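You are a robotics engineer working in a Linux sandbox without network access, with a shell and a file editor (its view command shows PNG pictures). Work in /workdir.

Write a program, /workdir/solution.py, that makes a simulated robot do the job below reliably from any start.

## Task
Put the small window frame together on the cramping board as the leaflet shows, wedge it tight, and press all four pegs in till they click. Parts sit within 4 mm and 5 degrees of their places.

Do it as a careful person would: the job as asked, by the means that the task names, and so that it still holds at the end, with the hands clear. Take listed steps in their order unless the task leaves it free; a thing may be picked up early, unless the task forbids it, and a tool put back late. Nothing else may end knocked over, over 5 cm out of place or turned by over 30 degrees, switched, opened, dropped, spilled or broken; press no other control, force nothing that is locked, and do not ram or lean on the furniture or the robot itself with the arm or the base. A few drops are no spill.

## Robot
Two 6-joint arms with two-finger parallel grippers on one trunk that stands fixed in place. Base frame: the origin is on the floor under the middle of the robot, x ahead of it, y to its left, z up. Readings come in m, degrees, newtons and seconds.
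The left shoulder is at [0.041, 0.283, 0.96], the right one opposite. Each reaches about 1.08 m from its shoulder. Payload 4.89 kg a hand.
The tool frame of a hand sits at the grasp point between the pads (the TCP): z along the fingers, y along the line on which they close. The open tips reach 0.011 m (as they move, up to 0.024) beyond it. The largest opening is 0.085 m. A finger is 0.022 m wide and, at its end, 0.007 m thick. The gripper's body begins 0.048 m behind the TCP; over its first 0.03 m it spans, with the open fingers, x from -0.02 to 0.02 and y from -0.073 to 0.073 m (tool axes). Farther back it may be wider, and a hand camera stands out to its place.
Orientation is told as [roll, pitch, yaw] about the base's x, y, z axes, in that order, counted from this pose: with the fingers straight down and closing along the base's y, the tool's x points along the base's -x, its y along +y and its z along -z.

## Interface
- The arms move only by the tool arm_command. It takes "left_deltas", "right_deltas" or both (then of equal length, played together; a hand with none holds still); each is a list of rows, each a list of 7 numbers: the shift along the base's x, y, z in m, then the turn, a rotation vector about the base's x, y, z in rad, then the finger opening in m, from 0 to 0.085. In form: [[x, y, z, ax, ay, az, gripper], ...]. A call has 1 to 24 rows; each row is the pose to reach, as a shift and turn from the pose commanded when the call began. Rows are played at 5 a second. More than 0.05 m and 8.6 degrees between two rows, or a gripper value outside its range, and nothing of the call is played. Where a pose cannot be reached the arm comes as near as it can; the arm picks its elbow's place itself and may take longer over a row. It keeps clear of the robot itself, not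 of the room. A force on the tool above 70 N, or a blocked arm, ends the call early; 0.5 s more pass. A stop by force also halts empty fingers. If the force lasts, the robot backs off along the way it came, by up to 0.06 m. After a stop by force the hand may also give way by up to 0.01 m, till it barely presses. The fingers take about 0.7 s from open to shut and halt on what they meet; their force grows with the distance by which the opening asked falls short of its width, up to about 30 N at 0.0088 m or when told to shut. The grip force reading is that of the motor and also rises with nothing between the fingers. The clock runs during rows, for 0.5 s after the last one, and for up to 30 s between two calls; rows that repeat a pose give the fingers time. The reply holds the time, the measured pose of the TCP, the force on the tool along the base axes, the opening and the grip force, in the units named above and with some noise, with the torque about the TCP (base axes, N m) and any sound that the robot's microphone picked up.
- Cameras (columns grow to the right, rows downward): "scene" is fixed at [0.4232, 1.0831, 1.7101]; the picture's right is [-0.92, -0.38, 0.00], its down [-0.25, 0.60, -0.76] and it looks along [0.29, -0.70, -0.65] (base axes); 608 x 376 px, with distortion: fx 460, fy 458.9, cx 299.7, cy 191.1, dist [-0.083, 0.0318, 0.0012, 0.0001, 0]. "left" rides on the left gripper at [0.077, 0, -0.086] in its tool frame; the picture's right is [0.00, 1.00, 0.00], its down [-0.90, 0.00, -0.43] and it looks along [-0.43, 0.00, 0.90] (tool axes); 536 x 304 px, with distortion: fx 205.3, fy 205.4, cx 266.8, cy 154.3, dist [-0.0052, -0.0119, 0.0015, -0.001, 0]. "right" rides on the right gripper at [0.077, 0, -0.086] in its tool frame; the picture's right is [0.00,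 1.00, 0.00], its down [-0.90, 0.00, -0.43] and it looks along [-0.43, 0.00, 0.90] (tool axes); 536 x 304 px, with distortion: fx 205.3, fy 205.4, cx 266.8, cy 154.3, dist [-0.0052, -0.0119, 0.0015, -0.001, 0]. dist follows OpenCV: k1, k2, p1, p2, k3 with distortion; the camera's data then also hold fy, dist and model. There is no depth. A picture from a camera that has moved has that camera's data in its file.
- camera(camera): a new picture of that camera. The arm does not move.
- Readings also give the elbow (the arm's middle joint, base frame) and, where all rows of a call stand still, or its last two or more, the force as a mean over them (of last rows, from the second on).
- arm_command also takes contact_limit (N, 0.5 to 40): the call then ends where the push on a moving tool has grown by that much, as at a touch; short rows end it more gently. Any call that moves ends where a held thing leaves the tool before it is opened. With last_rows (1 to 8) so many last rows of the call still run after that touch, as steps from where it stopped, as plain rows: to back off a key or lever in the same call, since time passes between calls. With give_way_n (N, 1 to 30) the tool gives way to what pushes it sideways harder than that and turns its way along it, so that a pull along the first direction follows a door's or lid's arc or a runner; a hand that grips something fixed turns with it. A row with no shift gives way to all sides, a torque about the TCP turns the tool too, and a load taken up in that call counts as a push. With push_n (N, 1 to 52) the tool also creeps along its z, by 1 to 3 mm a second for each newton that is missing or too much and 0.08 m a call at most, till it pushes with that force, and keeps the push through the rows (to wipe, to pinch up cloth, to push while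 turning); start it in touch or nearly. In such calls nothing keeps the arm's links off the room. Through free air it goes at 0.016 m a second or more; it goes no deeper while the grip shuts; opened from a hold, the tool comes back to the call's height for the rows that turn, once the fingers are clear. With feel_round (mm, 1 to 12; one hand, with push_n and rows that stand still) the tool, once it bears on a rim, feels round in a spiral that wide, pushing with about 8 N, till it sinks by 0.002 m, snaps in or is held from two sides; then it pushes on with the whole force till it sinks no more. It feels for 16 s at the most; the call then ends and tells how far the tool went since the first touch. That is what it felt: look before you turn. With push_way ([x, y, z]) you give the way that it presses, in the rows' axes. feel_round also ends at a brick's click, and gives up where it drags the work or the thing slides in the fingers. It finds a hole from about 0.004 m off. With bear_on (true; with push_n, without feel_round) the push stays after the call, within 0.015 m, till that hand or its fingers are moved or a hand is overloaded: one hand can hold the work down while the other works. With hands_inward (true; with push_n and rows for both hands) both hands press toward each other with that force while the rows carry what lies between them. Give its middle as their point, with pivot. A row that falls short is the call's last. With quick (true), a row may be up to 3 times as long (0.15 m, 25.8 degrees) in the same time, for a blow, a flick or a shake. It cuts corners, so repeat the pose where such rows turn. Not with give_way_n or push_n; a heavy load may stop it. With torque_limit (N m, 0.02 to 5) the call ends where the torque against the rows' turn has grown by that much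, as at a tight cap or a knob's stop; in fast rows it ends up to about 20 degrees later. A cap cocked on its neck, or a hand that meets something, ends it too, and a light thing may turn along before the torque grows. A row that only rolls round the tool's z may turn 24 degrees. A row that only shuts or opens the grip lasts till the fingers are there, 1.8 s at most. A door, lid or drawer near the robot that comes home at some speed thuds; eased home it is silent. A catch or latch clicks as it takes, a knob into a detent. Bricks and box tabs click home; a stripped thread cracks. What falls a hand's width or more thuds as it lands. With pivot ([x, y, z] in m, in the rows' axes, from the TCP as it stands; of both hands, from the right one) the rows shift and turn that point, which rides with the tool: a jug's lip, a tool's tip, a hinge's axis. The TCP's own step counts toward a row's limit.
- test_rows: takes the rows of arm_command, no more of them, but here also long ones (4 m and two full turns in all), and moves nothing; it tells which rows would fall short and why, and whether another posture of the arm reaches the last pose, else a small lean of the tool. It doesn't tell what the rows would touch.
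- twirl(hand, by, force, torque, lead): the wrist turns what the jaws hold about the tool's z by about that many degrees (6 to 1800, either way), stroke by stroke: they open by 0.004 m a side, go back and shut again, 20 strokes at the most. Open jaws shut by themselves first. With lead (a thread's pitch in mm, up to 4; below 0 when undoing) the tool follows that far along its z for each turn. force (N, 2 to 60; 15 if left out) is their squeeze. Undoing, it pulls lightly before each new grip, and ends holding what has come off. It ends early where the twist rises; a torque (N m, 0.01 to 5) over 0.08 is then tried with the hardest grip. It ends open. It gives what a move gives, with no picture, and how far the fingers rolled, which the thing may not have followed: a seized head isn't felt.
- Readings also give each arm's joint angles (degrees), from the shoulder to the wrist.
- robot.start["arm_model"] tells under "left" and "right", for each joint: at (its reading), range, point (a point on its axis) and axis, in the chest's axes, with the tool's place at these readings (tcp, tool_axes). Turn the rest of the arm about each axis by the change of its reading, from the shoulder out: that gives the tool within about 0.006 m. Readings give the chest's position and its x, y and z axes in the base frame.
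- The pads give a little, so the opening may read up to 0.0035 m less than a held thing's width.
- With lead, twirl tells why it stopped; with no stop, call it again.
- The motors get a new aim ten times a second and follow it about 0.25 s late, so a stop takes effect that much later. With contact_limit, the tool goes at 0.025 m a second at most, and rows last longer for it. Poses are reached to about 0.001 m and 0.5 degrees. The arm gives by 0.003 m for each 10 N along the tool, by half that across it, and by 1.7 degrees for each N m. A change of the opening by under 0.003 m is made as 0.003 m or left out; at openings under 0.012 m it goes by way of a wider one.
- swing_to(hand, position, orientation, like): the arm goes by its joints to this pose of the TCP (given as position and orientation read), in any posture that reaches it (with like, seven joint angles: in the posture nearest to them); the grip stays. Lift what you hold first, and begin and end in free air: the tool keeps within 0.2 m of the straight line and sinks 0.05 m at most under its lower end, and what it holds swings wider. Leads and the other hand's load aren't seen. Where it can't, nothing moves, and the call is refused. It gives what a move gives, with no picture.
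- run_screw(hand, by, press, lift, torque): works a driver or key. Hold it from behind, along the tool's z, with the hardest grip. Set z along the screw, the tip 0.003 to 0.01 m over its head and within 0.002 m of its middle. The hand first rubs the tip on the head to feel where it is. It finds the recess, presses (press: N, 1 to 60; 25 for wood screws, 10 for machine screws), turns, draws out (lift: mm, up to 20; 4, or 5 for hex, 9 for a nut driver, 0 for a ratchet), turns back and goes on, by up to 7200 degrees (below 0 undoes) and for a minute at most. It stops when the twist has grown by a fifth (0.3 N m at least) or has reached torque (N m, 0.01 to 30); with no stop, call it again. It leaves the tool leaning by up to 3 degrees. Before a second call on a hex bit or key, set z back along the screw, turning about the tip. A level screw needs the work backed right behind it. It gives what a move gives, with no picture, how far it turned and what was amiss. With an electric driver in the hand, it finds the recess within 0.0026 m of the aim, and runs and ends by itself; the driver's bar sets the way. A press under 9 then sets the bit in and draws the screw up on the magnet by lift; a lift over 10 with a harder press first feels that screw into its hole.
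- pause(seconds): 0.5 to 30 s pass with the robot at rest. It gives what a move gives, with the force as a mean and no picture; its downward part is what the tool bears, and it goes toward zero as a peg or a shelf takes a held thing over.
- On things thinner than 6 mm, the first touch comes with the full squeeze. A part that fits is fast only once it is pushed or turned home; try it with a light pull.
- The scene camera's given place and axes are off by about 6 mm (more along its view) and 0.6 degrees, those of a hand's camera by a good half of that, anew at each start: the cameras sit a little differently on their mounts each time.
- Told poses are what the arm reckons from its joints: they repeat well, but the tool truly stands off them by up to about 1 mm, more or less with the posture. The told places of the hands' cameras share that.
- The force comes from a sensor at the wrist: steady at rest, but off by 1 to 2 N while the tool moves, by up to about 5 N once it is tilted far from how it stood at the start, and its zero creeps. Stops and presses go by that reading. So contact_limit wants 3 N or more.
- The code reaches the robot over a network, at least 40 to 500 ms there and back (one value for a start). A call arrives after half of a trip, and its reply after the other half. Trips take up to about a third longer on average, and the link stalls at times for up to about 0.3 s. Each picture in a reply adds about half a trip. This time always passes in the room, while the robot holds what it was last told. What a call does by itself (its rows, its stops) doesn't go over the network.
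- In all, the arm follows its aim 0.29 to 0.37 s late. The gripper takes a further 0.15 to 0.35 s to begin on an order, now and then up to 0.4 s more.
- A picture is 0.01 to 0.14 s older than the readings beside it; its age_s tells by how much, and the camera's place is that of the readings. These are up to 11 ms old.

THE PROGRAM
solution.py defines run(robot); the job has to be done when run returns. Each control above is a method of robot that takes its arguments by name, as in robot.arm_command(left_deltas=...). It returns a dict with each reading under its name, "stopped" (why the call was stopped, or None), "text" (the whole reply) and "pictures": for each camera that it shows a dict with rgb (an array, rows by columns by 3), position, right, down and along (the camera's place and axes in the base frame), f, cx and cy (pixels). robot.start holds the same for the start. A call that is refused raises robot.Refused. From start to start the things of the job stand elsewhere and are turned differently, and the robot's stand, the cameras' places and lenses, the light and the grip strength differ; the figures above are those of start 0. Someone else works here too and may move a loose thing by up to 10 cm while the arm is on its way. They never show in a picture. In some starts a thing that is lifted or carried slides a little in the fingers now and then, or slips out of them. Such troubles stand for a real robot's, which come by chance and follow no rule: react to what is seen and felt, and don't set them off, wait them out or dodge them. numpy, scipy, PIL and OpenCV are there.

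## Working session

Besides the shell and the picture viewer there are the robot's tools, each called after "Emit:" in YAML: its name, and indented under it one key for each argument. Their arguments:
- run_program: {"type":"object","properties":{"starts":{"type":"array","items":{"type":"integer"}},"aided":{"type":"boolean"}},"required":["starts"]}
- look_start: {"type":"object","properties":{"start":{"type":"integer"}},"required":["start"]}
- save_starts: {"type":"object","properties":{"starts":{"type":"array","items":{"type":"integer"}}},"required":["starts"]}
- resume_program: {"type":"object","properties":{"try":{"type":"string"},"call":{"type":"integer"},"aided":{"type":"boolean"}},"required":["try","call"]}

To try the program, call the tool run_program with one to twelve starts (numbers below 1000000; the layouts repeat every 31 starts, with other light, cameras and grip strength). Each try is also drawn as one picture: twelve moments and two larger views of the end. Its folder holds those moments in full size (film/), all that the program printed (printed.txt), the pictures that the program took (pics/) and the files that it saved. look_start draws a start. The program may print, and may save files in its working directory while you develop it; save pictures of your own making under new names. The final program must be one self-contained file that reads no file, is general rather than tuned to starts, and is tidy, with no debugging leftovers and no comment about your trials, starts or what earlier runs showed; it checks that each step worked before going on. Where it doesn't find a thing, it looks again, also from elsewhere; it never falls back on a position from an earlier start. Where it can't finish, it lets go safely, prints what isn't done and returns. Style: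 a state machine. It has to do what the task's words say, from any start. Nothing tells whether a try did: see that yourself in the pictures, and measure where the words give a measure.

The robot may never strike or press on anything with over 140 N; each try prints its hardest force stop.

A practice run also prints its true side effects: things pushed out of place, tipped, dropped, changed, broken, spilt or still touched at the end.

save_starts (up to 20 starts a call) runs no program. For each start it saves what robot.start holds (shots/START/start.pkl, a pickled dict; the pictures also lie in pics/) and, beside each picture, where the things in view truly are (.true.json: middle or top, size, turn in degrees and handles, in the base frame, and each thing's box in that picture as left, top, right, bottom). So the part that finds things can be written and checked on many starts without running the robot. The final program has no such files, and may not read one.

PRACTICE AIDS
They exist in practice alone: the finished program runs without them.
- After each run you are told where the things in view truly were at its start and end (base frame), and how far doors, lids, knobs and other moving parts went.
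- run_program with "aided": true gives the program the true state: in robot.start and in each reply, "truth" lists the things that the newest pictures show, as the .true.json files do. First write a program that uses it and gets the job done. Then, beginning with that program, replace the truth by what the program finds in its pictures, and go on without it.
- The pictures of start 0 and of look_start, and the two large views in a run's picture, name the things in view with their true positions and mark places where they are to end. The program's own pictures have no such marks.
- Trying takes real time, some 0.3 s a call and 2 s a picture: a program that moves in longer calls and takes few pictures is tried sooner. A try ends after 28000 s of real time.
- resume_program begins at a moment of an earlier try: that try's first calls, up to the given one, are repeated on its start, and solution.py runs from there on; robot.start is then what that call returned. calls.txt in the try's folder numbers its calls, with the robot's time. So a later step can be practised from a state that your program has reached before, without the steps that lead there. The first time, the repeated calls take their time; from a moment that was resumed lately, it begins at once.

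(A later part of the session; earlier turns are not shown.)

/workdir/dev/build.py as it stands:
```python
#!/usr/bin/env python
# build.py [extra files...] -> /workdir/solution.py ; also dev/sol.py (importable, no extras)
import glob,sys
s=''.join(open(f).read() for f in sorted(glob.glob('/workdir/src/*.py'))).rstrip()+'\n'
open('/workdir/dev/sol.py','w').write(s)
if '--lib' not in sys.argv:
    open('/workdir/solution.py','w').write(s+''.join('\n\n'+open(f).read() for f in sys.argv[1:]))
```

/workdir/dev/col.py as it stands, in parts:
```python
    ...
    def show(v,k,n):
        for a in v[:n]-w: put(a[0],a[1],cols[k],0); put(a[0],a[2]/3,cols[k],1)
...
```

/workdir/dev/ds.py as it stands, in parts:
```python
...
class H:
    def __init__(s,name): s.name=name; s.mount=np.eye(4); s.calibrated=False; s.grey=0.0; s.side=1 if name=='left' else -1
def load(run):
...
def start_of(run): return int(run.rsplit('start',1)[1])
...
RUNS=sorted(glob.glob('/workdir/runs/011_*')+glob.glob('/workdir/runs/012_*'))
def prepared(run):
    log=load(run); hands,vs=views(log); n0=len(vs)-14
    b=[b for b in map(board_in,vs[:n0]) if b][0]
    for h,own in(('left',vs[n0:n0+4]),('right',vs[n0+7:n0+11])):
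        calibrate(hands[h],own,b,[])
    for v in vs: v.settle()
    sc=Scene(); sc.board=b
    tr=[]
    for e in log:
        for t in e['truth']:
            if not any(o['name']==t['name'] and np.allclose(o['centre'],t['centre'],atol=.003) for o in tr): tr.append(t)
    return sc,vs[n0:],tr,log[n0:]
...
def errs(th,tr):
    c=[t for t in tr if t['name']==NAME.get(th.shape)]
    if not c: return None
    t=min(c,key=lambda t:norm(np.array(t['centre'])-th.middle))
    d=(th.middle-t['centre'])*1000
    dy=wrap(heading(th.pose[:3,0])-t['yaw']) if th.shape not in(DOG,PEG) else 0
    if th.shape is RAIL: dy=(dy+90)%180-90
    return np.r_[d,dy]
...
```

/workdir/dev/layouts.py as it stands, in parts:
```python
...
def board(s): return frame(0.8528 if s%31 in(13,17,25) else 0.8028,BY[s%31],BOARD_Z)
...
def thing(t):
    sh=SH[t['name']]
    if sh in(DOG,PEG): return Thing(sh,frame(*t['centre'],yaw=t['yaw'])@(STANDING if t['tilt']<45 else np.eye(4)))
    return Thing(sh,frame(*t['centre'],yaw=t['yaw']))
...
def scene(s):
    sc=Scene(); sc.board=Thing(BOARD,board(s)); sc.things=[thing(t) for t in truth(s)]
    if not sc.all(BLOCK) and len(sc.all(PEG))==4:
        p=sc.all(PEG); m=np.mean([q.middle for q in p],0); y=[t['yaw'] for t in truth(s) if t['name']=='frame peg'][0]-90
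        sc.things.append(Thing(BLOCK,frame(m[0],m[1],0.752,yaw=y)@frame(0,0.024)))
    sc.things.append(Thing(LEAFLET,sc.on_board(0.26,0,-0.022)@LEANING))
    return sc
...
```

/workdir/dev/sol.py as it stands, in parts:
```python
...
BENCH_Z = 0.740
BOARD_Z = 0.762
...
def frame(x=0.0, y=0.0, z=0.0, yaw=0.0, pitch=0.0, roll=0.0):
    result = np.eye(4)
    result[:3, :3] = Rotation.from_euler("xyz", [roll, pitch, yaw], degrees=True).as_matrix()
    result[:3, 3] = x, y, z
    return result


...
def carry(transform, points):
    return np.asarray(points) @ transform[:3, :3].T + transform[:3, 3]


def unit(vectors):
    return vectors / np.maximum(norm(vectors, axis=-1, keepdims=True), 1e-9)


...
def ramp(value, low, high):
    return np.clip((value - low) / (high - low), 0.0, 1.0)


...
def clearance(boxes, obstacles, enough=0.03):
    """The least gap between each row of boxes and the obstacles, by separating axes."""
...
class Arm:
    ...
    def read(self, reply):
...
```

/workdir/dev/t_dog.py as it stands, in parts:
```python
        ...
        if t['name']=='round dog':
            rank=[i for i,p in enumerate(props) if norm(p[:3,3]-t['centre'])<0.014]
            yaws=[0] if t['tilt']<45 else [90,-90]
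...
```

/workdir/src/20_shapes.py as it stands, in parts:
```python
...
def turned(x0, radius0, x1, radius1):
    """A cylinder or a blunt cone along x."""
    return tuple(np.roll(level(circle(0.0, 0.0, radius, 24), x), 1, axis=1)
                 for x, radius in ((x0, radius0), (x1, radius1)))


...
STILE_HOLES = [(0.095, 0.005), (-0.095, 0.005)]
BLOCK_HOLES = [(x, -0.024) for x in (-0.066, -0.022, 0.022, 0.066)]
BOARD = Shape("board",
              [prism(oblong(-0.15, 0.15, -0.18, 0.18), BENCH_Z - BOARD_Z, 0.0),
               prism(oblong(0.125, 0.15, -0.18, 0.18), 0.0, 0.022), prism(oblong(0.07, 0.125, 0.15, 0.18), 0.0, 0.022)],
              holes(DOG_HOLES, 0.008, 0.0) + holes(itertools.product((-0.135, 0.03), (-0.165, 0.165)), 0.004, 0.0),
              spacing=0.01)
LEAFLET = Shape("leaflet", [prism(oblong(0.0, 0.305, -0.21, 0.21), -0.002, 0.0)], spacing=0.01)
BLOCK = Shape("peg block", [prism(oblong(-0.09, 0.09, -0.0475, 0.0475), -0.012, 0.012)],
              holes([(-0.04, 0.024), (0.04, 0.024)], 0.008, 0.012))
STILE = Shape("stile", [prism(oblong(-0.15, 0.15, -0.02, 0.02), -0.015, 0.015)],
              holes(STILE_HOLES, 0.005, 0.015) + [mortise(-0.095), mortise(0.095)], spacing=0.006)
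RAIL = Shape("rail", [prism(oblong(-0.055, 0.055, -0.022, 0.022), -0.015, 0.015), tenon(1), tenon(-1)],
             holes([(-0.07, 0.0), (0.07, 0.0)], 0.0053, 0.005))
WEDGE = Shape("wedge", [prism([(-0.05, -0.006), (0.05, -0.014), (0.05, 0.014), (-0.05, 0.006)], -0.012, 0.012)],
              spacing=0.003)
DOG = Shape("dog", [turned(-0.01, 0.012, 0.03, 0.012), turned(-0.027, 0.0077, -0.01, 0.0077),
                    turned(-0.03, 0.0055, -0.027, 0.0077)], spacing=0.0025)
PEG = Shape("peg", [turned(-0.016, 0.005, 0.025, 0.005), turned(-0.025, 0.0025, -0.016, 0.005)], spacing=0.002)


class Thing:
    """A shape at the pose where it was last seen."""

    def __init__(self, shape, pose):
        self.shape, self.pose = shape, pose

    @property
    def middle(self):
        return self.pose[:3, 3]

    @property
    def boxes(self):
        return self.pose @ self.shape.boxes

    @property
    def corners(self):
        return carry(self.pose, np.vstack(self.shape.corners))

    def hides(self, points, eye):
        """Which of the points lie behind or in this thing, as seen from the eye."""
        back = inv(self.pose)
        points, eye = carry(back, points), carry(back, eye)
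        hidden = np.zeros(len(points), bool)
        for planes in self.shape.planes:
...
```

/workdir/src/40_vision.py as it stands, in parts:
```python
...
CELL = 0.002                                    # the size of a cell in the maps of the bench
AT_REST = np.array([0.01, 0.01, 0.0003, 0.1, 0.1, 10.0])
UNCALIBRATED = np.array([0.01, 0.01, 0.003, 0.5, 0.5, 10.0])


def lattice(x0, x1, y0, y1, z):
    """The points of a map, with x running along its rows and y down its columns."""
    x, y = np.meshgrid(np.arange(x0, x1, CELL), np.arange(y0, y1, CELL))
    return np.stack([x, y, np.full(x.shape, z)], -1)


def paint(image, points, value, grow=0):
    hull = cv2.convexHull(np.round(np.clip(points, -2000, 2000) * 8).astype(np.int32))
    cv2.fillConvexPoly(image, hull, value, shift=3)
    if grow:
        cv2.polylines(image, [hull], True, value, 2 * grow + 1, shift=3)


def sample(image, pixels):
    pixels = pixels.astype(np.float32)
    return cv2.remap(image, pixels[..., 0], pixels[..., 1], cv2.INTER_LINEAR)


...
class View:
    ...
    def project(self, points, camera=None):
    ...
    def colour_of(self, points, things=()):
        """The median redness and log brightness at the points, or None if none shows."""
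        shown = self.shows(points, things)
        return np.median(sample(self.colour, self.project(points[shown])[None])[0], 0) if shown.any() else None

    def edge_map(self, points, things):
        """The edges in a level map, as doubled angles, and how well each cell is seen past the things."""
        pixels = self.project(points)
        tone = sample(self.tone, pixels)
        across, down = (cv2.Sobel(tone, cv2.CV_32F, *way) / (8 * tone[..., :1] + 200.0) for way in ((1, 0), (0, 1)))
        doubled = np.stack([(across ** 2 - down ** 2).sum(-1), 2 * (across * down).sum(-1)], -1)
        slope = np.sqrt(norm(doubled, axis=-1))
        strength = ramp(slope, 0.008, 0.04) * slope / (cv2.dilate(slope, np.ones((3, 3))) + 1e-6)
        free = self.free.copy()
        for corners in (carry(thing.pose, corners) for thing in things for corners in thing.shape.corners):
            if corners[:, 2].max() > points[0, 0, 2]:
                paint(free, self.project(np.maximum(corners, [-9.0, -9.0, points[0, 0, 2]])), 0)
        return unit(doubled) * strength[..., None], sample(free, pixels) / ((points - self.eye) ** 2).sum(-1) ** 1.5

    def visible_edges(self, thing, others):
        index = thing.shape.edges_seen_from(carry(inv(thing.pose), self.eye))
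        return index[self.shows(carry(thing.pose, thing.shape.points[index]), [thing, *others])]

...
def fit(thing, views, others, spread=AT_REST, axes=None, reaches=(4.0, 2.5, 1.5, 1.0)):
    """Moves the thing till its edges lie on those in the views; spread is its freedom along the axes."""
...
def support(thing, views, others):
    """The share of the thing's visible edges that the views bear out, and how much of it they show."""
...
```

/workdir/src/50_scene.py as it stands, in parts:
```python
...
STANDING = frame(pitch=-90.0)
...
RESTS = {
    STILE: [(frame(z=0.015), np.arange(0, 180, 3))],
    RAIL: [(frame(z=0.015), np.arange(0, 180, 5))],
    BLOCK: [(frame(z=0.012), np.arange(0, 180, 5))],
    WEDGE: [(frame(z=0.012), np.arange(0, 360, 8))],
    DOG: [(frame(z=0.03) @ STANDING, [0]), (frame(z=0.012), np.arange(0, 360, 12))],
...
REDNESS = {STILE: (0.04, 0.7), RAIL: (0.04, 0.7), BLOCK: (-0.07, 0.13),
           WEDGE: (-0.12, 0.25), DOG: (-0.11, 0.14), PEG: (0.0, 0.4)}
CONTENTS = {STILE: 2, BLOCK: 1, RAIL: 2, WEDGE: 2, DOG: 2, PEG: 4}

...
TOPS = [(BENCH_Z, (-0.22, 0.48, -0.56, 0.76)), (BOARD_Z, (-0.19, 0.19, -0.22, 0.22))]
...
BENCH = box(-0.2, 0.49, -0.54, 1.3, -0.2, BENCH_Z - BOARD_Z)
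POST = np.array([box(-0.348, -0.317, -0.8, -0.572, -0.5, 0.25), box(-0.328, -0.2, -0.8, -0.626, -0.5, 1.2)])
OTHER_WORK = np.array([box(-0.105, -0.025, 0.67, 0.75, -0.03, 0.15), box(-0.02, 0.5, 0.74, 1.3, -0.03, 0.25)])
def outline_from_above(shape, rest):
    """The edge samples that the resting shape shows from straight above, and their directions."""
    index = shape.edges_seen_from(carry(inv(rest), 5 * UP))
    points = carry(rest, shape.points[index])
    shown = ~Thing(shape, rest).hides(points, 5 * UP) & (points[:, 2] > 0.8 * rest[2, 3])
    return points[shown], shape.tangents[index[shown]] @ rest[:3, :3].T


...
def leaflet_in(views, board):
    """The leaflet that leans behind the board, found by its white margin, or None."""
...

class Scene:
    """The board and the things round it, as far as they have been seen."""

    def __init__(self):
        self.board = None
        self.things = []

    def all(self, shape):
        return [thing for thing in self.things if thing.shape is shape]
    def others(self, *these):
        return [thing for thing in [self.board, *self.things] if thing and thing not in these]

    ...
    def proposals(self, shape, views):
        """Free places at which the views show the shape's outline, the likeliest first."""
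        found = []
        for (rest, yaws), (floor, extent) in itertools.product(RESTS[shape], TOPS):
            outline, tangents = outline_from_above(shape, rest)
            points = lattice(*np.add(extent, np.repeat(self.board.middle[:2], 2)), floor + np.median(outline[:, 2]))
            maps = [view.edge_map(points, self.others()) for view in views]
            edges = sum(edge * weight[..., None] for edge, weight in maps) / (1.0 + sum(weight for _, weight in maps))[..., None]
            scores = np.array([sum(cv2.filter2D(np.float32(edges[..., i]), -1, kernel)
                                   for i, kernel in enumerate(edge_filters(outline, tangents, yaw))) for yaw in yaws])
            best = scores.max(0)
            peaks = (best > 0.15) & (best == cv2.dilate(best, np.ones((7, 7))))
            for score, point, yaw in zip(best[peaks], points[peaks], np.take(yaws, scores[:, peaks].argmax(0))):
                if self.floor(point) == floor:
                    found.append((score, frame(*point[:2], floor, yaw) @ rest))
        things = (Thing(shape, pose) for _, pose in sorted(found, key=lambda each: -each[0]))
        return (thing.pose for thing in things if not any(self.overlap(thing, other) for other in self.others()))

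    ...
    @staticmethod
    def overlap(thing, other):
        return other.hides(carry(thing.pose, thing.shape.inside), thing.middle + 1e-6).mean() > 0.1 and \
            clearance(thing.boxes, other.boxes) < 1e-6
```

View /tmp/m.png

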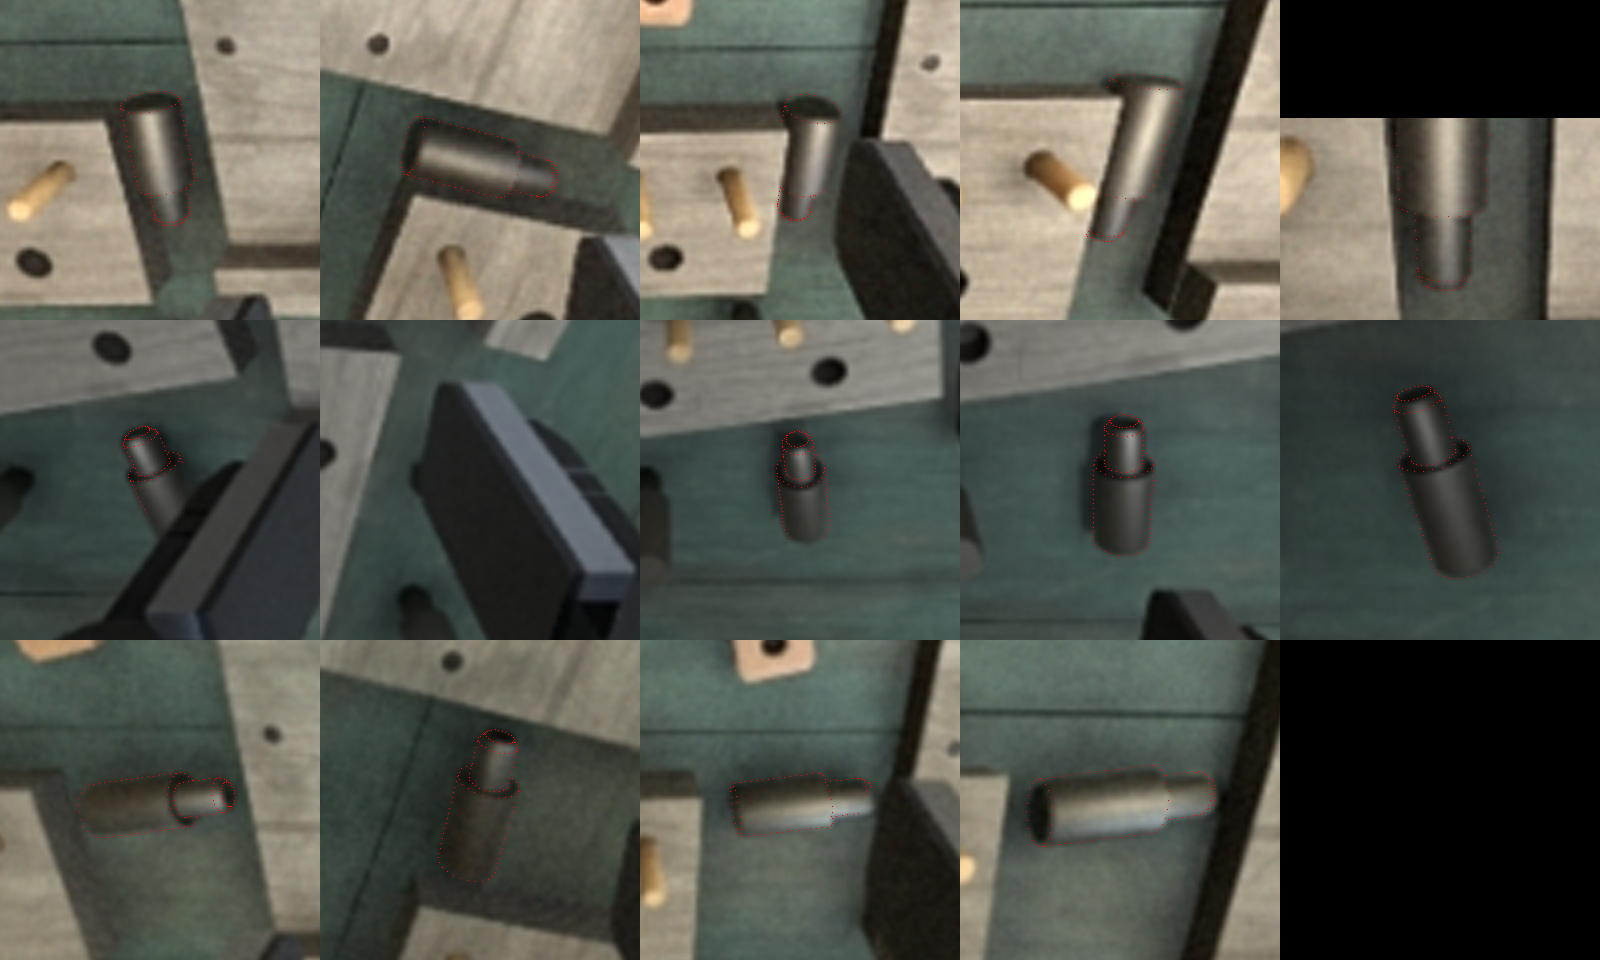

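```bash
cd /workdir && python - <<'EOF'
p='src/40_vision.py'; s=open(p).read()
a=s.index("    def edge_map"); b=s.index("    def visible_edges")
s=s[:a]+'''    def level_map(self, points, things):
        """A map of new edges, as doubled angles, and of the redness; also how well each cell is seen."""
        pixels, height = self.project(points), points[0, 0, 2]
        tone = sample(self.tone, pixels)
        across, down = (cv2.Sobel(tone, cv2.CV_32F, *way) / (8 * tone[..., :1] + 200.0) for way in ((1, 0), (0, 1)))
        doubled = np.dstack([(across ** 2 - down ** 2).sum(-1), 2 * (across * down).sum(-1)])
        slope = np.sqrt(norm(doubled, axis=-1))
        strength = ramp(slope, 0.008, 0.04) * slope / (cv2.dilate(slope, np.ones((3, 3))) + 1e-6)
        free = self.free.copy()
        for corners in (carry(thing.pose, corners) for thing in things for corners in thing.shape.corners):
            cv2.polylines(free, [hull(self.project(corners))], True, 0, 3, shift=3)
            if corners[:, 2].max() > height:
                paint(free, self.project(np.maximum(corners, [-9.0, -9.0, height])), 0)
        return (np.dstack([unit(doubled) * strength[..., None], sample(self.colour, pixels)[..., 0] - self.hand.grey]),
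                sample(free, pixels)[..., None] / ((points - self.eye) ** 2).sum(-1, keepdims=True) ** 1.5)

'''+s[b:]
a=s.index("def paint("); b=s.index("def sample(")
s=s[:a]+'''def hull(pixels):
    """The convex outline of the pixels, in eighths of a pixel."""
    return cv2.convexHull(np.round(np.clip(pixels, -2000, 2000) * 8).astype(np.int32))


def paint(image, pixels, value, grow=0):
    cv2.fillConvexPoly(image, hull(pixels), value, shift=3)
    cv2.polylines(image, [hull(pixels)], True, value, 2 * grow + 1, shift=3)


'''+s[b:]
open(p,'w').write(s)
p='src/50_scene.py'; s=open(p).read()
a=s.index("            maps = [view.edge_map"); b=s.index("            peaks = (best > 0.15)")
s=s[:a]+'''            maps = [view.level_map(points, self.others()) for view in views]
            fused = np.float32(sum(layers * weight for layers, weight in maps) / (1.0 + sum(weight for _, weight in maps)))
            scores = np.array([sum(cv2.filter2D(fused[..., i], -1, kernel)
                                   for i, kernel in enumerate(edge_filters(outline, tangents, yaw))) for yaw in yaws])
            redness = cv2.GaussianBlur(fused[..., 2], (0, 0), 1.0)
            best = scores.max(0) * ramp(redness, REDNESS[shape][0] - 0.08, REDNESS[shape][0])
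'''+s[b:]
s=s.replace("best > 0.15","best > 0.1")
s=s.replace('''    return points[shown], shape.tangents[index[shown]] @ rest[:3, :3].T
''','''    _, spaced = np.unique(np.round(points[shown, :2] / 0.004), axis=0, return_index=True)
    return points[shown][spaced], shape.tangents[index[shown][spaced]] @ rest[:3, :3].T
''')
open(p,'w').write(s)
p='dev/t_dog.py'; s=open(p).read()
s=s.replace("rank=[i for i,p in enumerate(props) if norm(p[:3,3]-t['centre'])<0.014]","rank=[i for i,p in enumerate([p for p in props if (abs(p[2,0])>.8)==(t['tilt']<45)]) if norm(p[:3,3]-t['centre'])<0.014]").replace(",60))",",600))")
open(p,'w').write(s)
EOF
cd dev && python build.py --lib && time (python t_dog.py 2 16 23 > /tmp/a.txt 2>&1 & python t_dog.py 18 29 24 > /tmp/b.txt 2>&1; wait; cat /tmp/a.txt /tmp/b.txt)
```

```text
t 3.0 ['l', 's', 's', 'r', 'r', 'p', 'w', 'w']
2 [0.996, -0.304, 0.77] 0 rank [0] of 600 [(0.93, 0.72, np.float32(-0.06))]
2 [0.892, -0.288, 0.752] 90 rank [5, 6] of 600 [(0.58, 0.91, np.float32(-0.01)), (0.73, 0.77, np.float32(-0.01))]
t 2.9 ['l', 's', 's', 'r', 'r', 'p', 'w', 'w']
16 [0.986, -0.367, 0.77] 0 rank [0] of 600 [(0.95, 0.75, np.float32(-0.08))]
16 [0.98, -0.288, 0.752] 90 rank [1] of 600 [(0.74, 0.93, np.float32(-0.03)), (0.62, 0.76, np.float32(-0.01))]
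t 2.9 ['l', 's', 's', 'r', 'r', 'p', 'w', 'w']
23 [0.768, -0.299, 0.77] 0 rank [0] of 600 [(0.95, 0.73, np.float32(-0.08))]
23 [1.025, -0.338, 0.77] 0 rank [1] of 600 [(0.96, 0.76, np.float32(-0.11))]
t 2.9 ['l', 's', 's', 'r', 'r', 'p', 'w', 'w']
18 [0.868, -0.253, 0.752] 90 rank [7] of 600 [(0.62, 0.92, np.float32(0.05)), (0.85, 0.94, np.float32(0.0))]
18 [0.997, -0.384, 0.77] 0 rank [0] of 600 [(0.93, 0.71, np.float32(-0.04))]
t 2.9 ['l', 's', 's', 'r', 'r', 'p', 'w', 'w']
24 [0.906, -0.596, 0.77] 0 rank [1] of 600 [(0.9, 0.76, np.float32(-0.01))]
24 [0.968, -0.248, 0.77] 0 rank [0] of 600 [(0.85, 0.41, np.float32(0.02))]
t 2.9 ['l', 's', 's', 'r', 'r', 'p', 'w', 'w']
29 [0.967, 0.116, 0.77] 0 rank [1] of 600 [(0.83, 0.45, np.float32(0.03))]
29 [0.771, -0.134, 0.77] 0 rank [0] of 600 [(0.91, 0.71, np.float32(-0.0))]
real	0m53.350s
user	1m42.724s
sys	0m1.315s
```

```bash
cd /workdir && python - <<'EOF'
p='src/40_vision.py'; s=open(p).read()
s=s.replace('''AT_REST = np.array([0.01, 0.01, 0.0003, 0.1, 0.1, 10.0])
UNCALIBRATED = np.array([0.01, 0.01, 0.003, 0.5, 0.5, 10.0])
''','''
# How freely a fit may shift and turn a thing.
AT_REST = np.array([0.01, 0.01, 1e-6, 1e-4, 1e-4, 10.0])
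ROUGHLY_AT_REST = np.array([0.01, 0.01, 0.003, 0.5, 0.5, 10.0])
IN_A_HOLE = np.array([0.001, 0.001, 0.004, 1.0, 1.0, 1e-4])
FIXED = np.array([0.001, 0.001, 1e-6, 1e-4, 1e-4, 0.15])
IN_HAND = np.array([0.003, 0.0005, 0.002, 1.0, 5.0, 1.5])
''')
open(p,'w').write(s)
p='src/20_shapes.py'; s=open(p).read()
s=s.replace('''    @property
    def boxes(self):''','''    @property
    def axis(self):
        return self.pose[:3, 0]

    @property
    def upright(self):
        return abs(self.axis[2]) > 0.8

    @property
    def boxes(self):''')
s=s.replace('''turned(-0.025, 0.0025, -0.016, 0.005)], spacing=0.002)
''','''turned(-0.025, 0.0025, -0.016, 0.005)], spacing=0.002)
ROUND = (DOG, PEG)
''')
open(p,'w').write(s)
p='src/50_scene.py'; s=open(p).read()
s=s.replace("UNCALIBRATED","ROUGHLY_AT_REST")
a=s.index("class Scene:")
s=s[:a]+'''def overlap(thing, other):
    if clearance(thing.boxes, other.boxes) > 1e-6:
        return False
    return other.hides(carry(thing.pose, thing.shape.inside), thing.middle + 1e-6).mean() > 0.1


class Scene:
    """The board and the things round it, as far as they have been seen."""

    def __init__(self, board):
        self.board, self.surveyed = board, board.pose
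        self.things = []
        self.last_loss = board.middle

    def all(self, shape):
        return [thing for thing in self.things if thing.shape is shape]

    def others(self, *these):
        return [thing for thing in [self.board, *self.things] if thing not in these]

    def missing(self):
        return [shape for shape, count in CONTENTS.items() if len(self.all(shape)) < count]

    def on_board(self, x=0.0, y=0.0, z=0.0, yaw=0.0):
        return self.board.pose @ frame(x, y, z, yaw)

    def floor(self, point):
        """The height of the top under that point."""
        x, y, _ = carry(inv(self.board.pose), point)
        return BOARD_Z if abs(x) < 0.15 and abs(y) < 0.18 else BENCH_Z

    def post(self):
        return self.board.pose @ POST

    def obstacles(self, *except_these, post=True):
        return np.vstack([self.board.pose @ np.vstack([[BENCH], OTHER_WORK])] + [self.post()] * post
                         + [thing.boxes for thing in self.others(*except_these)])

    def host(self, thing):
        """The thing in whose hole this one stands, if any."""
        if thing.upright:
            foot = thing.middle - 0.02 * thing.axis
            return next((other for other in self.others(thing) if other.hides(foot[None], foot + 1e-6)[0]), None)

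    def forget(self, thing):
        gone = [other for other in self.things if other is thing or self.host(other) is thing]
        self.things = [other for other in self.things if other not in gone]
        self.last_loss = thing.middle

    def likeness(self, thing, views, others):
        """How well the views bear the thing out, from 0 to 1, and how much of it they show."""
        share, shown = support(thing, views, others)
        low, high = REDNESS[thing.shape]
        inside = carry(thing.pose, thing.shape.inside)
        colours = [(view.colour_of(inside, others), view.hand.grey) for view in views]
        redness = [colour[0] - grey for colour, grey in colours if colour is not None]
        return share * (not redness or low < np.median(redness) < high), shown

    def align(self, view):
        """Shifts the scene by the little that this arm, in this posture, sees the board off its place."""
        seen = Thing(BOARD, self.surveyed)
        fit(seen, [view], self.things, FIXED, reaches=(2.0, 1.5, 1.0))
        shift = seen.pose @ inv(self.board.pose)
        for thing in self.others(view.hand.held):
            thing.pose = shift @ thing.pose

    def refresh(self, view):
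        """Follows the things near the camera and forgets those that are gone; returns those it saw."""
        self.align(view)
        seen = []
        for thing in sorted(self.things, key=lambda each: each.shape in ROUND):
            if thing.shape is LEAFLET or thing is view.hand.held or thing not in self.things \\
                    or norm(thing.corners - view.eye, axis=1).min() > 0.33:
                continue
            others, trial = self.others(thing), Thing(thing.shape, thing.pose)
            fit(trial, [view], others, IN_A_HOLE if self.host(thing) else AT_REST, reaches=(3.0, 2.0, 1.5, 1.0))
            share, shown = self.likeness(trial, [view], others)
            thing.note = round(float(share), 2), round(shown, 2)
            if share > 0.55 and shown > 0.25:
                for guest in [other for other in self.things if self.host(other) is thing]:
                    guest.pose = trial.pose @ inv(thing.pose) @ guest.pose
                thing.pose = trial.pose
                seen.append(thing)
            elif share < 0.4 and shown > 0.55:
                self.forget(thing)
        return seen + self.complete([view])

    def complete(self, views):
        """Seeks all that is missing in the views; returns what it found."""
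        known = len(self.things)
        for shape in CONTENTS:
            if shape is PEG:
                self.find_standing_pegs(views)
            if shape in self.missing():
                self.hunt(shape, views)
        return self.things[known:]

    def find_standing_pegs(self, views):
        for shape, places, height in ((BLOCK, BLOCK_HOLES, 0.021), (STILE, STILE_HOLES, 0.015)):
            for host, (x, y) in itertools.product(self.all(shape), places):
                peg = Thing(PEG, host.pose @ frame(x, y, height) @ STANDING)
                if PEG in self.missing() and all(norm((peg.middle - other.middle)[:2]) > 0.01 for other in self.all(PEG)):
                    fit(peg, views, self.others(), IN_A_HOLE, reaches=(2.0, 1.0))
                    share, shown = self.likeness(peg, views, self.others())
                    peg.note = round(float(share), 2), round(shown, 2)
                    if share > 0.6 and shown > 0.3:
                        self.things.append(peg)

    def hunt(self, shape, views):
        """Adds the things of that shape which the views show and which are not yet known."""
        tried = []
        for (rest, yaws), (floor, extent) in itertools.product(RESTS[shape], TOPS):
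            for pose in itertools.islice(self.proposals(shape, views, rest, yaws, floor, extent), 10):
                for turn in (0,) if shape is RAIL or len(yaws) == 1 else (0, 180):
                    thing = Thing(shape, pose @ frame(yaw=turn))
                    fit(thing, views, self.others())
                    share, shown = self.likeness(thing, views, self.others())
                    thing.note = round(float(share), 2), round(shown, 2)
                    if share > 0.65 and shown > 0.4:
                        tried.append((share, thing))
        for _, thing in sorted(tried, key=lambda each: -each[0]):
            if shape in self.missing() and not any(overlap(thing, other) for other in self.others()):
                self.things.append(thing)

    def proposals(self, shape, views, rest, yaws, floor, extent):
        """Free places at which the views show the shape's outline, the likeliest first."""
        outline, tangents = outline_from_above(shape, rest)
        points = lattice(*np.add(extent, np.repeat(self.board.middle[:2], 2)), floor + np.median(outline[:, 2]))
        maps = [view.level_map(points, self.others()) for view in views]
        fused = np.float32(sum(layers * weight for layers, weight in maps) / (1.0 + sum(weight for _, weight in maps)))
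        scores = np.array([sum(cv2.filter2D(fused[..., i], -1, kernel)
                               for i, kernel in enumerate(edge_filters(outline, tangents, yaw))) for yaw in yaws])
        redness = cv2.GaussianBlur(fused[..., 2], (0, 0), 1.0)
        best = scores.max(0) * ramp(redness, REDNESS[shape][0] - 0.08, REDNESS[shape][0])
        peaks = np.argwhere((best > 0.1) & (best == cv2.dilate(best, np.ones((7, 7)))))
        for row, column in sorted(peaks, key=lambda cell: -best[tuple(cell)]):
            thing = Thing(shape, frame(*points[row, column, :2], floor, yaws[scores[:, row, column].argmax()]) @ rest)
            if self.floor(thing.middle) == floor and not any(overlap(thing, other) for other in self.others()):
                yield thing.pose


'''
s=s.replace("CONTENTS = {STILE: 2, BLOCK: 1, RAIL: 2, WEDGE: 2, DOG: 2, PEG: 4}","CONTENTS = {STILE: 2, RAIL: 2, BLOCK: 1, PEG: 4, WEDGE: 2, DOG: 2}")
open(p,'w').write(s)
p='dev/layouts.py'; s=open(p).read()
s=s.replace("sc=Scene(); sc.board=Thing(BOARD,board(s));","sc=Scene(Thing(BOARD,board(s)));"); open(p,'w').write(s)
p='dev/ds.py'; s=open(p).read()
s=s.replace("sc=Scene(); sc.board=b","sc=Scene(b)"); open(p,'w').write(s)
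EOF
cd dev && cat > t_hunt.py <<'EOF'
from ds import *
runs=[r for r in RUNS if len(sys.argv)<2 or str(start_of(r)) in sys.argv[1:]]
for run in runs:
    sc,vs,tr,log=prepared(run); s=start_of(run)
    sc.things.append(leaflet_in(vs,sc.board)); t=time.time(); sc.complete(vs)
    print('start',s,f'{time.time()-t:.0f}s','missing',[m.name for m in sc.missing()],' '.join(f"{th.shape.name[0]}{th.note[0]}"+('' if errs(th,tr) is None or abs(errs(th,tr)).max()<3 else str(np.round(errs(th,tr)))) for th in sc.things[1:]))
    n=len(sc.things)
    for i,v in enumerate(vs):
        keep=[(t,t.pose) for t in sc.things]; bp=sc.board.pose
        for th in sc.things: th.note=None
        sc.complete=lambda v:[]
        seen=sc.refresh(v)
        bad=[(t.shape.name,t.note) for t,p in keep if t not in sc.things]+[(t.shape.name,t.note,np.round((t.middle-p[:3,3])*1000)) for t,p in keep if norm(t.middle-p[:3,3])>.004]
        if bad: print('   view',i,bad)
        sc.things=[t for t,p in keep]; sc.board.pose=bp
        for t,p in keep: t.pose=p
EOF
python build.py --lib && time (python t_hunt.py 13 1 17 18 23 24 > /tmp/a.txt 2>&1 & python t_hunt.py 27 29 7 4 2 16 > /tmp/b.txt 2>&1; wait; cat /tmp/a.txt /tmp/b.txt)
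```

```text
start 13 27s missing [] s0.89 s0.76 r0.89 r0.89 p0.89 p0.86 p0.75 p0.82 p0.79 w0.94 w0.76 d0.89 d0.8
Traceback (most recent call last):
  File "/workdir/dev/t_hunt.py", line 12, in <module>
    seen=sc.refresh(v)
  File "/workdir/dev/sol.py", line 669, in refresh
    self.align(view)
    ~~~~~~~~~~^^^^^^
  File "/workdir/dev/sol.py", line 664, in align
    for thing in self.others(view.hand.held):
                             ^^^^^^^^^^^^^^
AttributeError: 'H' object has no attribute 'held'
start 2 29s missing [] s0.97 s0.95 r0.96 r0.93 p0.96 p0.94 p0.97 p0.98 p0.96 w0.95 w0.88 d0.92 d0.69
Traceback (most recent call last):
  File "/workdir/dev/t_hunt.py", line 12, in <module>
    seen=sc.refresh(v)
  File "/workdir/dev/sol.py", line 669, in refresh
    self.align(view)
    ~~~~~~~~~~^^^^^^
  File "/workdir/dev/sol.py", line 664, in align
    for thing in self.others(view.hand.held):
                             ^^^^^^^^^^^^^^
AttributeError: 'H' object has no attribute 'held'
real	0m30.606s
user	0m57.226s
sys	0m1.370s
```

```bash
cd /workdir/dev && sed -i 's/s.grey=0.0;/s.grey=0.0; s.held=None;/' ds.py && export OMP_NUM_THREADS=1 OPENBLAS_NUM_THREADS=1 && time (python t_hunt.py 13 1 17 18 23 24 > /tmp/a.txt 2>&1 & python t_hunt.py 27 29 7 4 2 16 > /tmp/b.txt 2>&1; wait; cat /tmp/a.txt /tmp/b.txt); cat mock.py | head -60
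```

```text
start 13 29s missing [] s0.89 s0.76 r0.89 r0.89 p0.89 p0.86 p0.75 p0.82 p0.79 w0.94 w0.76 d0.89 d0.8
start 1 30s missing [] s0.96 s0.89 r0.93 r0.9 p0.97 p0.97 p0.96 p0.95 p0.96 w0.97 w0.96 d0.91 d0.66
start 17 30s missing [] s0.98 s0.94 r0.96 r0.96 p0.98 p0.96 p0.98 p0.98 p0.98 w0.98 w0.91 d0.97 d0.95
start 18 28s missing [] s0.92 s0.89 r0.95 r0.93 p0.95 p0.88 p0.91 p0.91 p0.94 w0.91 w0.88 d0.92 d0.85
start 23 27s missing [] s0.94 s0.92 r0.97 r0.91 p0.96 p0.94 p0.97 p0.97 p0.97 w1.0 w0.93 d0.96 d0.94
   view 13 [('dog', (0.0, 0.72))]
start 24 27s missing [] s0.93 s0.93 r0.94 r0.91 p0.97 p0.95 p0.98 p0.96 p0.96 w0.99 w0.96 d0.88 d0.86
start 2 29s missing [] s0.97 s0.95 r0.96 r0.93 p0.96 p0.94 p0.97 p0.98 p0.96 w0.95 w0.88 d0.92 d0.69
start 16 30s missing [] s0.92 s0.91 r0.94 r0.93 p0.97 p0.96 p0.95 p0.96 p0.95 w0.98 w0.9 d0.94 d0.73
start 27 30s missing [] s0.98 s0.94 r0.89 r0.86 p0.93 p0.96 p0.96 p0.95 p0.95 w0.92 w0.89 d0.94 d0.88
start 29 27s missing [] s0.96 s0.95 r0.93 r0.92 p0.96 p0.95 p0.95 p0.94 p0.95 w0.95 w0.83 d0.92 d0.8
start 4 28s missing [] s0.98 s0.94 r0.95 r0.94 p0.95 p0.93 p0.97 p0.97 p0.96 w0.98 w0.97 d0.97 d0.89
start 7 27s missing [] s0.97 s0.89 r0.92 r0.91 p0.97 p0.94 p0.95 p0.98 p0.98 w0.95 w0.91 d0.97 d0.87
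# kinematic stand-in for the robot: checks row limits, no physics
from layouts import *
class Mock:
    def __init__(s,n):
        s.start=pickle.load(open(f'/workdir/shots/{n}/start.pkl','rb')); s.st=dict(s.start); s.t=0; s.calls=0
        s.T={h:frame(*s.st[h+'_position'],*s.st[h+'_orientation'][::-1])@np.diag([-1,1,-1,1.]) for h in('left','right')}; s.w={'left':.085,'right':.085}; s.trace=[]; s.lens={h:inv(s.T[h])@camera_frame(s.start['pictures'][h]) for h in s.T}
    def rep(s):
        r=dict(s.st); r['text']=''; r['time']=s.t; r['stopped']=None
        for h,T in s.T.items():
            r[h+'_position']=T[:3,3].tolist(); r[h+'_orientation']=Rotation.from_matrix(T[:3,:3]@FINGERS_DOWN).as_euler('xyz',degrees=True).tolist(); r[h+'_width']=s.w[h]
        return r
    def arm_command(s,**k):
        for h in('left','right'):
            if h+'_deltas' in k:
                d=np.array(k[h+'_deltas']); assert 1<=len(d)<=24; e=np.diff(np.vstack([np.zeros(7),d]),axis=0)
                assert norm(e[:,:3],axis=1).max()<0.05 and np.degrees(norm(e[:,3:6],axis=1)).max()<8.6,e
                T=s.T[h].copy(); T[:3,3]+=d[-1,:3]; T[:3,:3]=Rotation.from_rotvec(d[-1,3:6]).as_matrix()@T[:3,:3]; s.T[h]=T; s.w[h]=d[-1,6]; s.t+=0.2*len(d)+0.8; s.calls+=1
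        return s.rep()
    def camera(s,camera): 
        s.trace.append((camera,tool_poses(s.T[camera]))); p=dict(s.start['pictures'][camera]); C=s.T[camera]@s.lens[camera]
        p['position']=C[:3,3]; p['right'],p['down'],p['along']=C[:3,:3].T; return {'pictures':{camera:p}}
real	3m4.139s
user	5m56.169s
sys	0m3.769s
```

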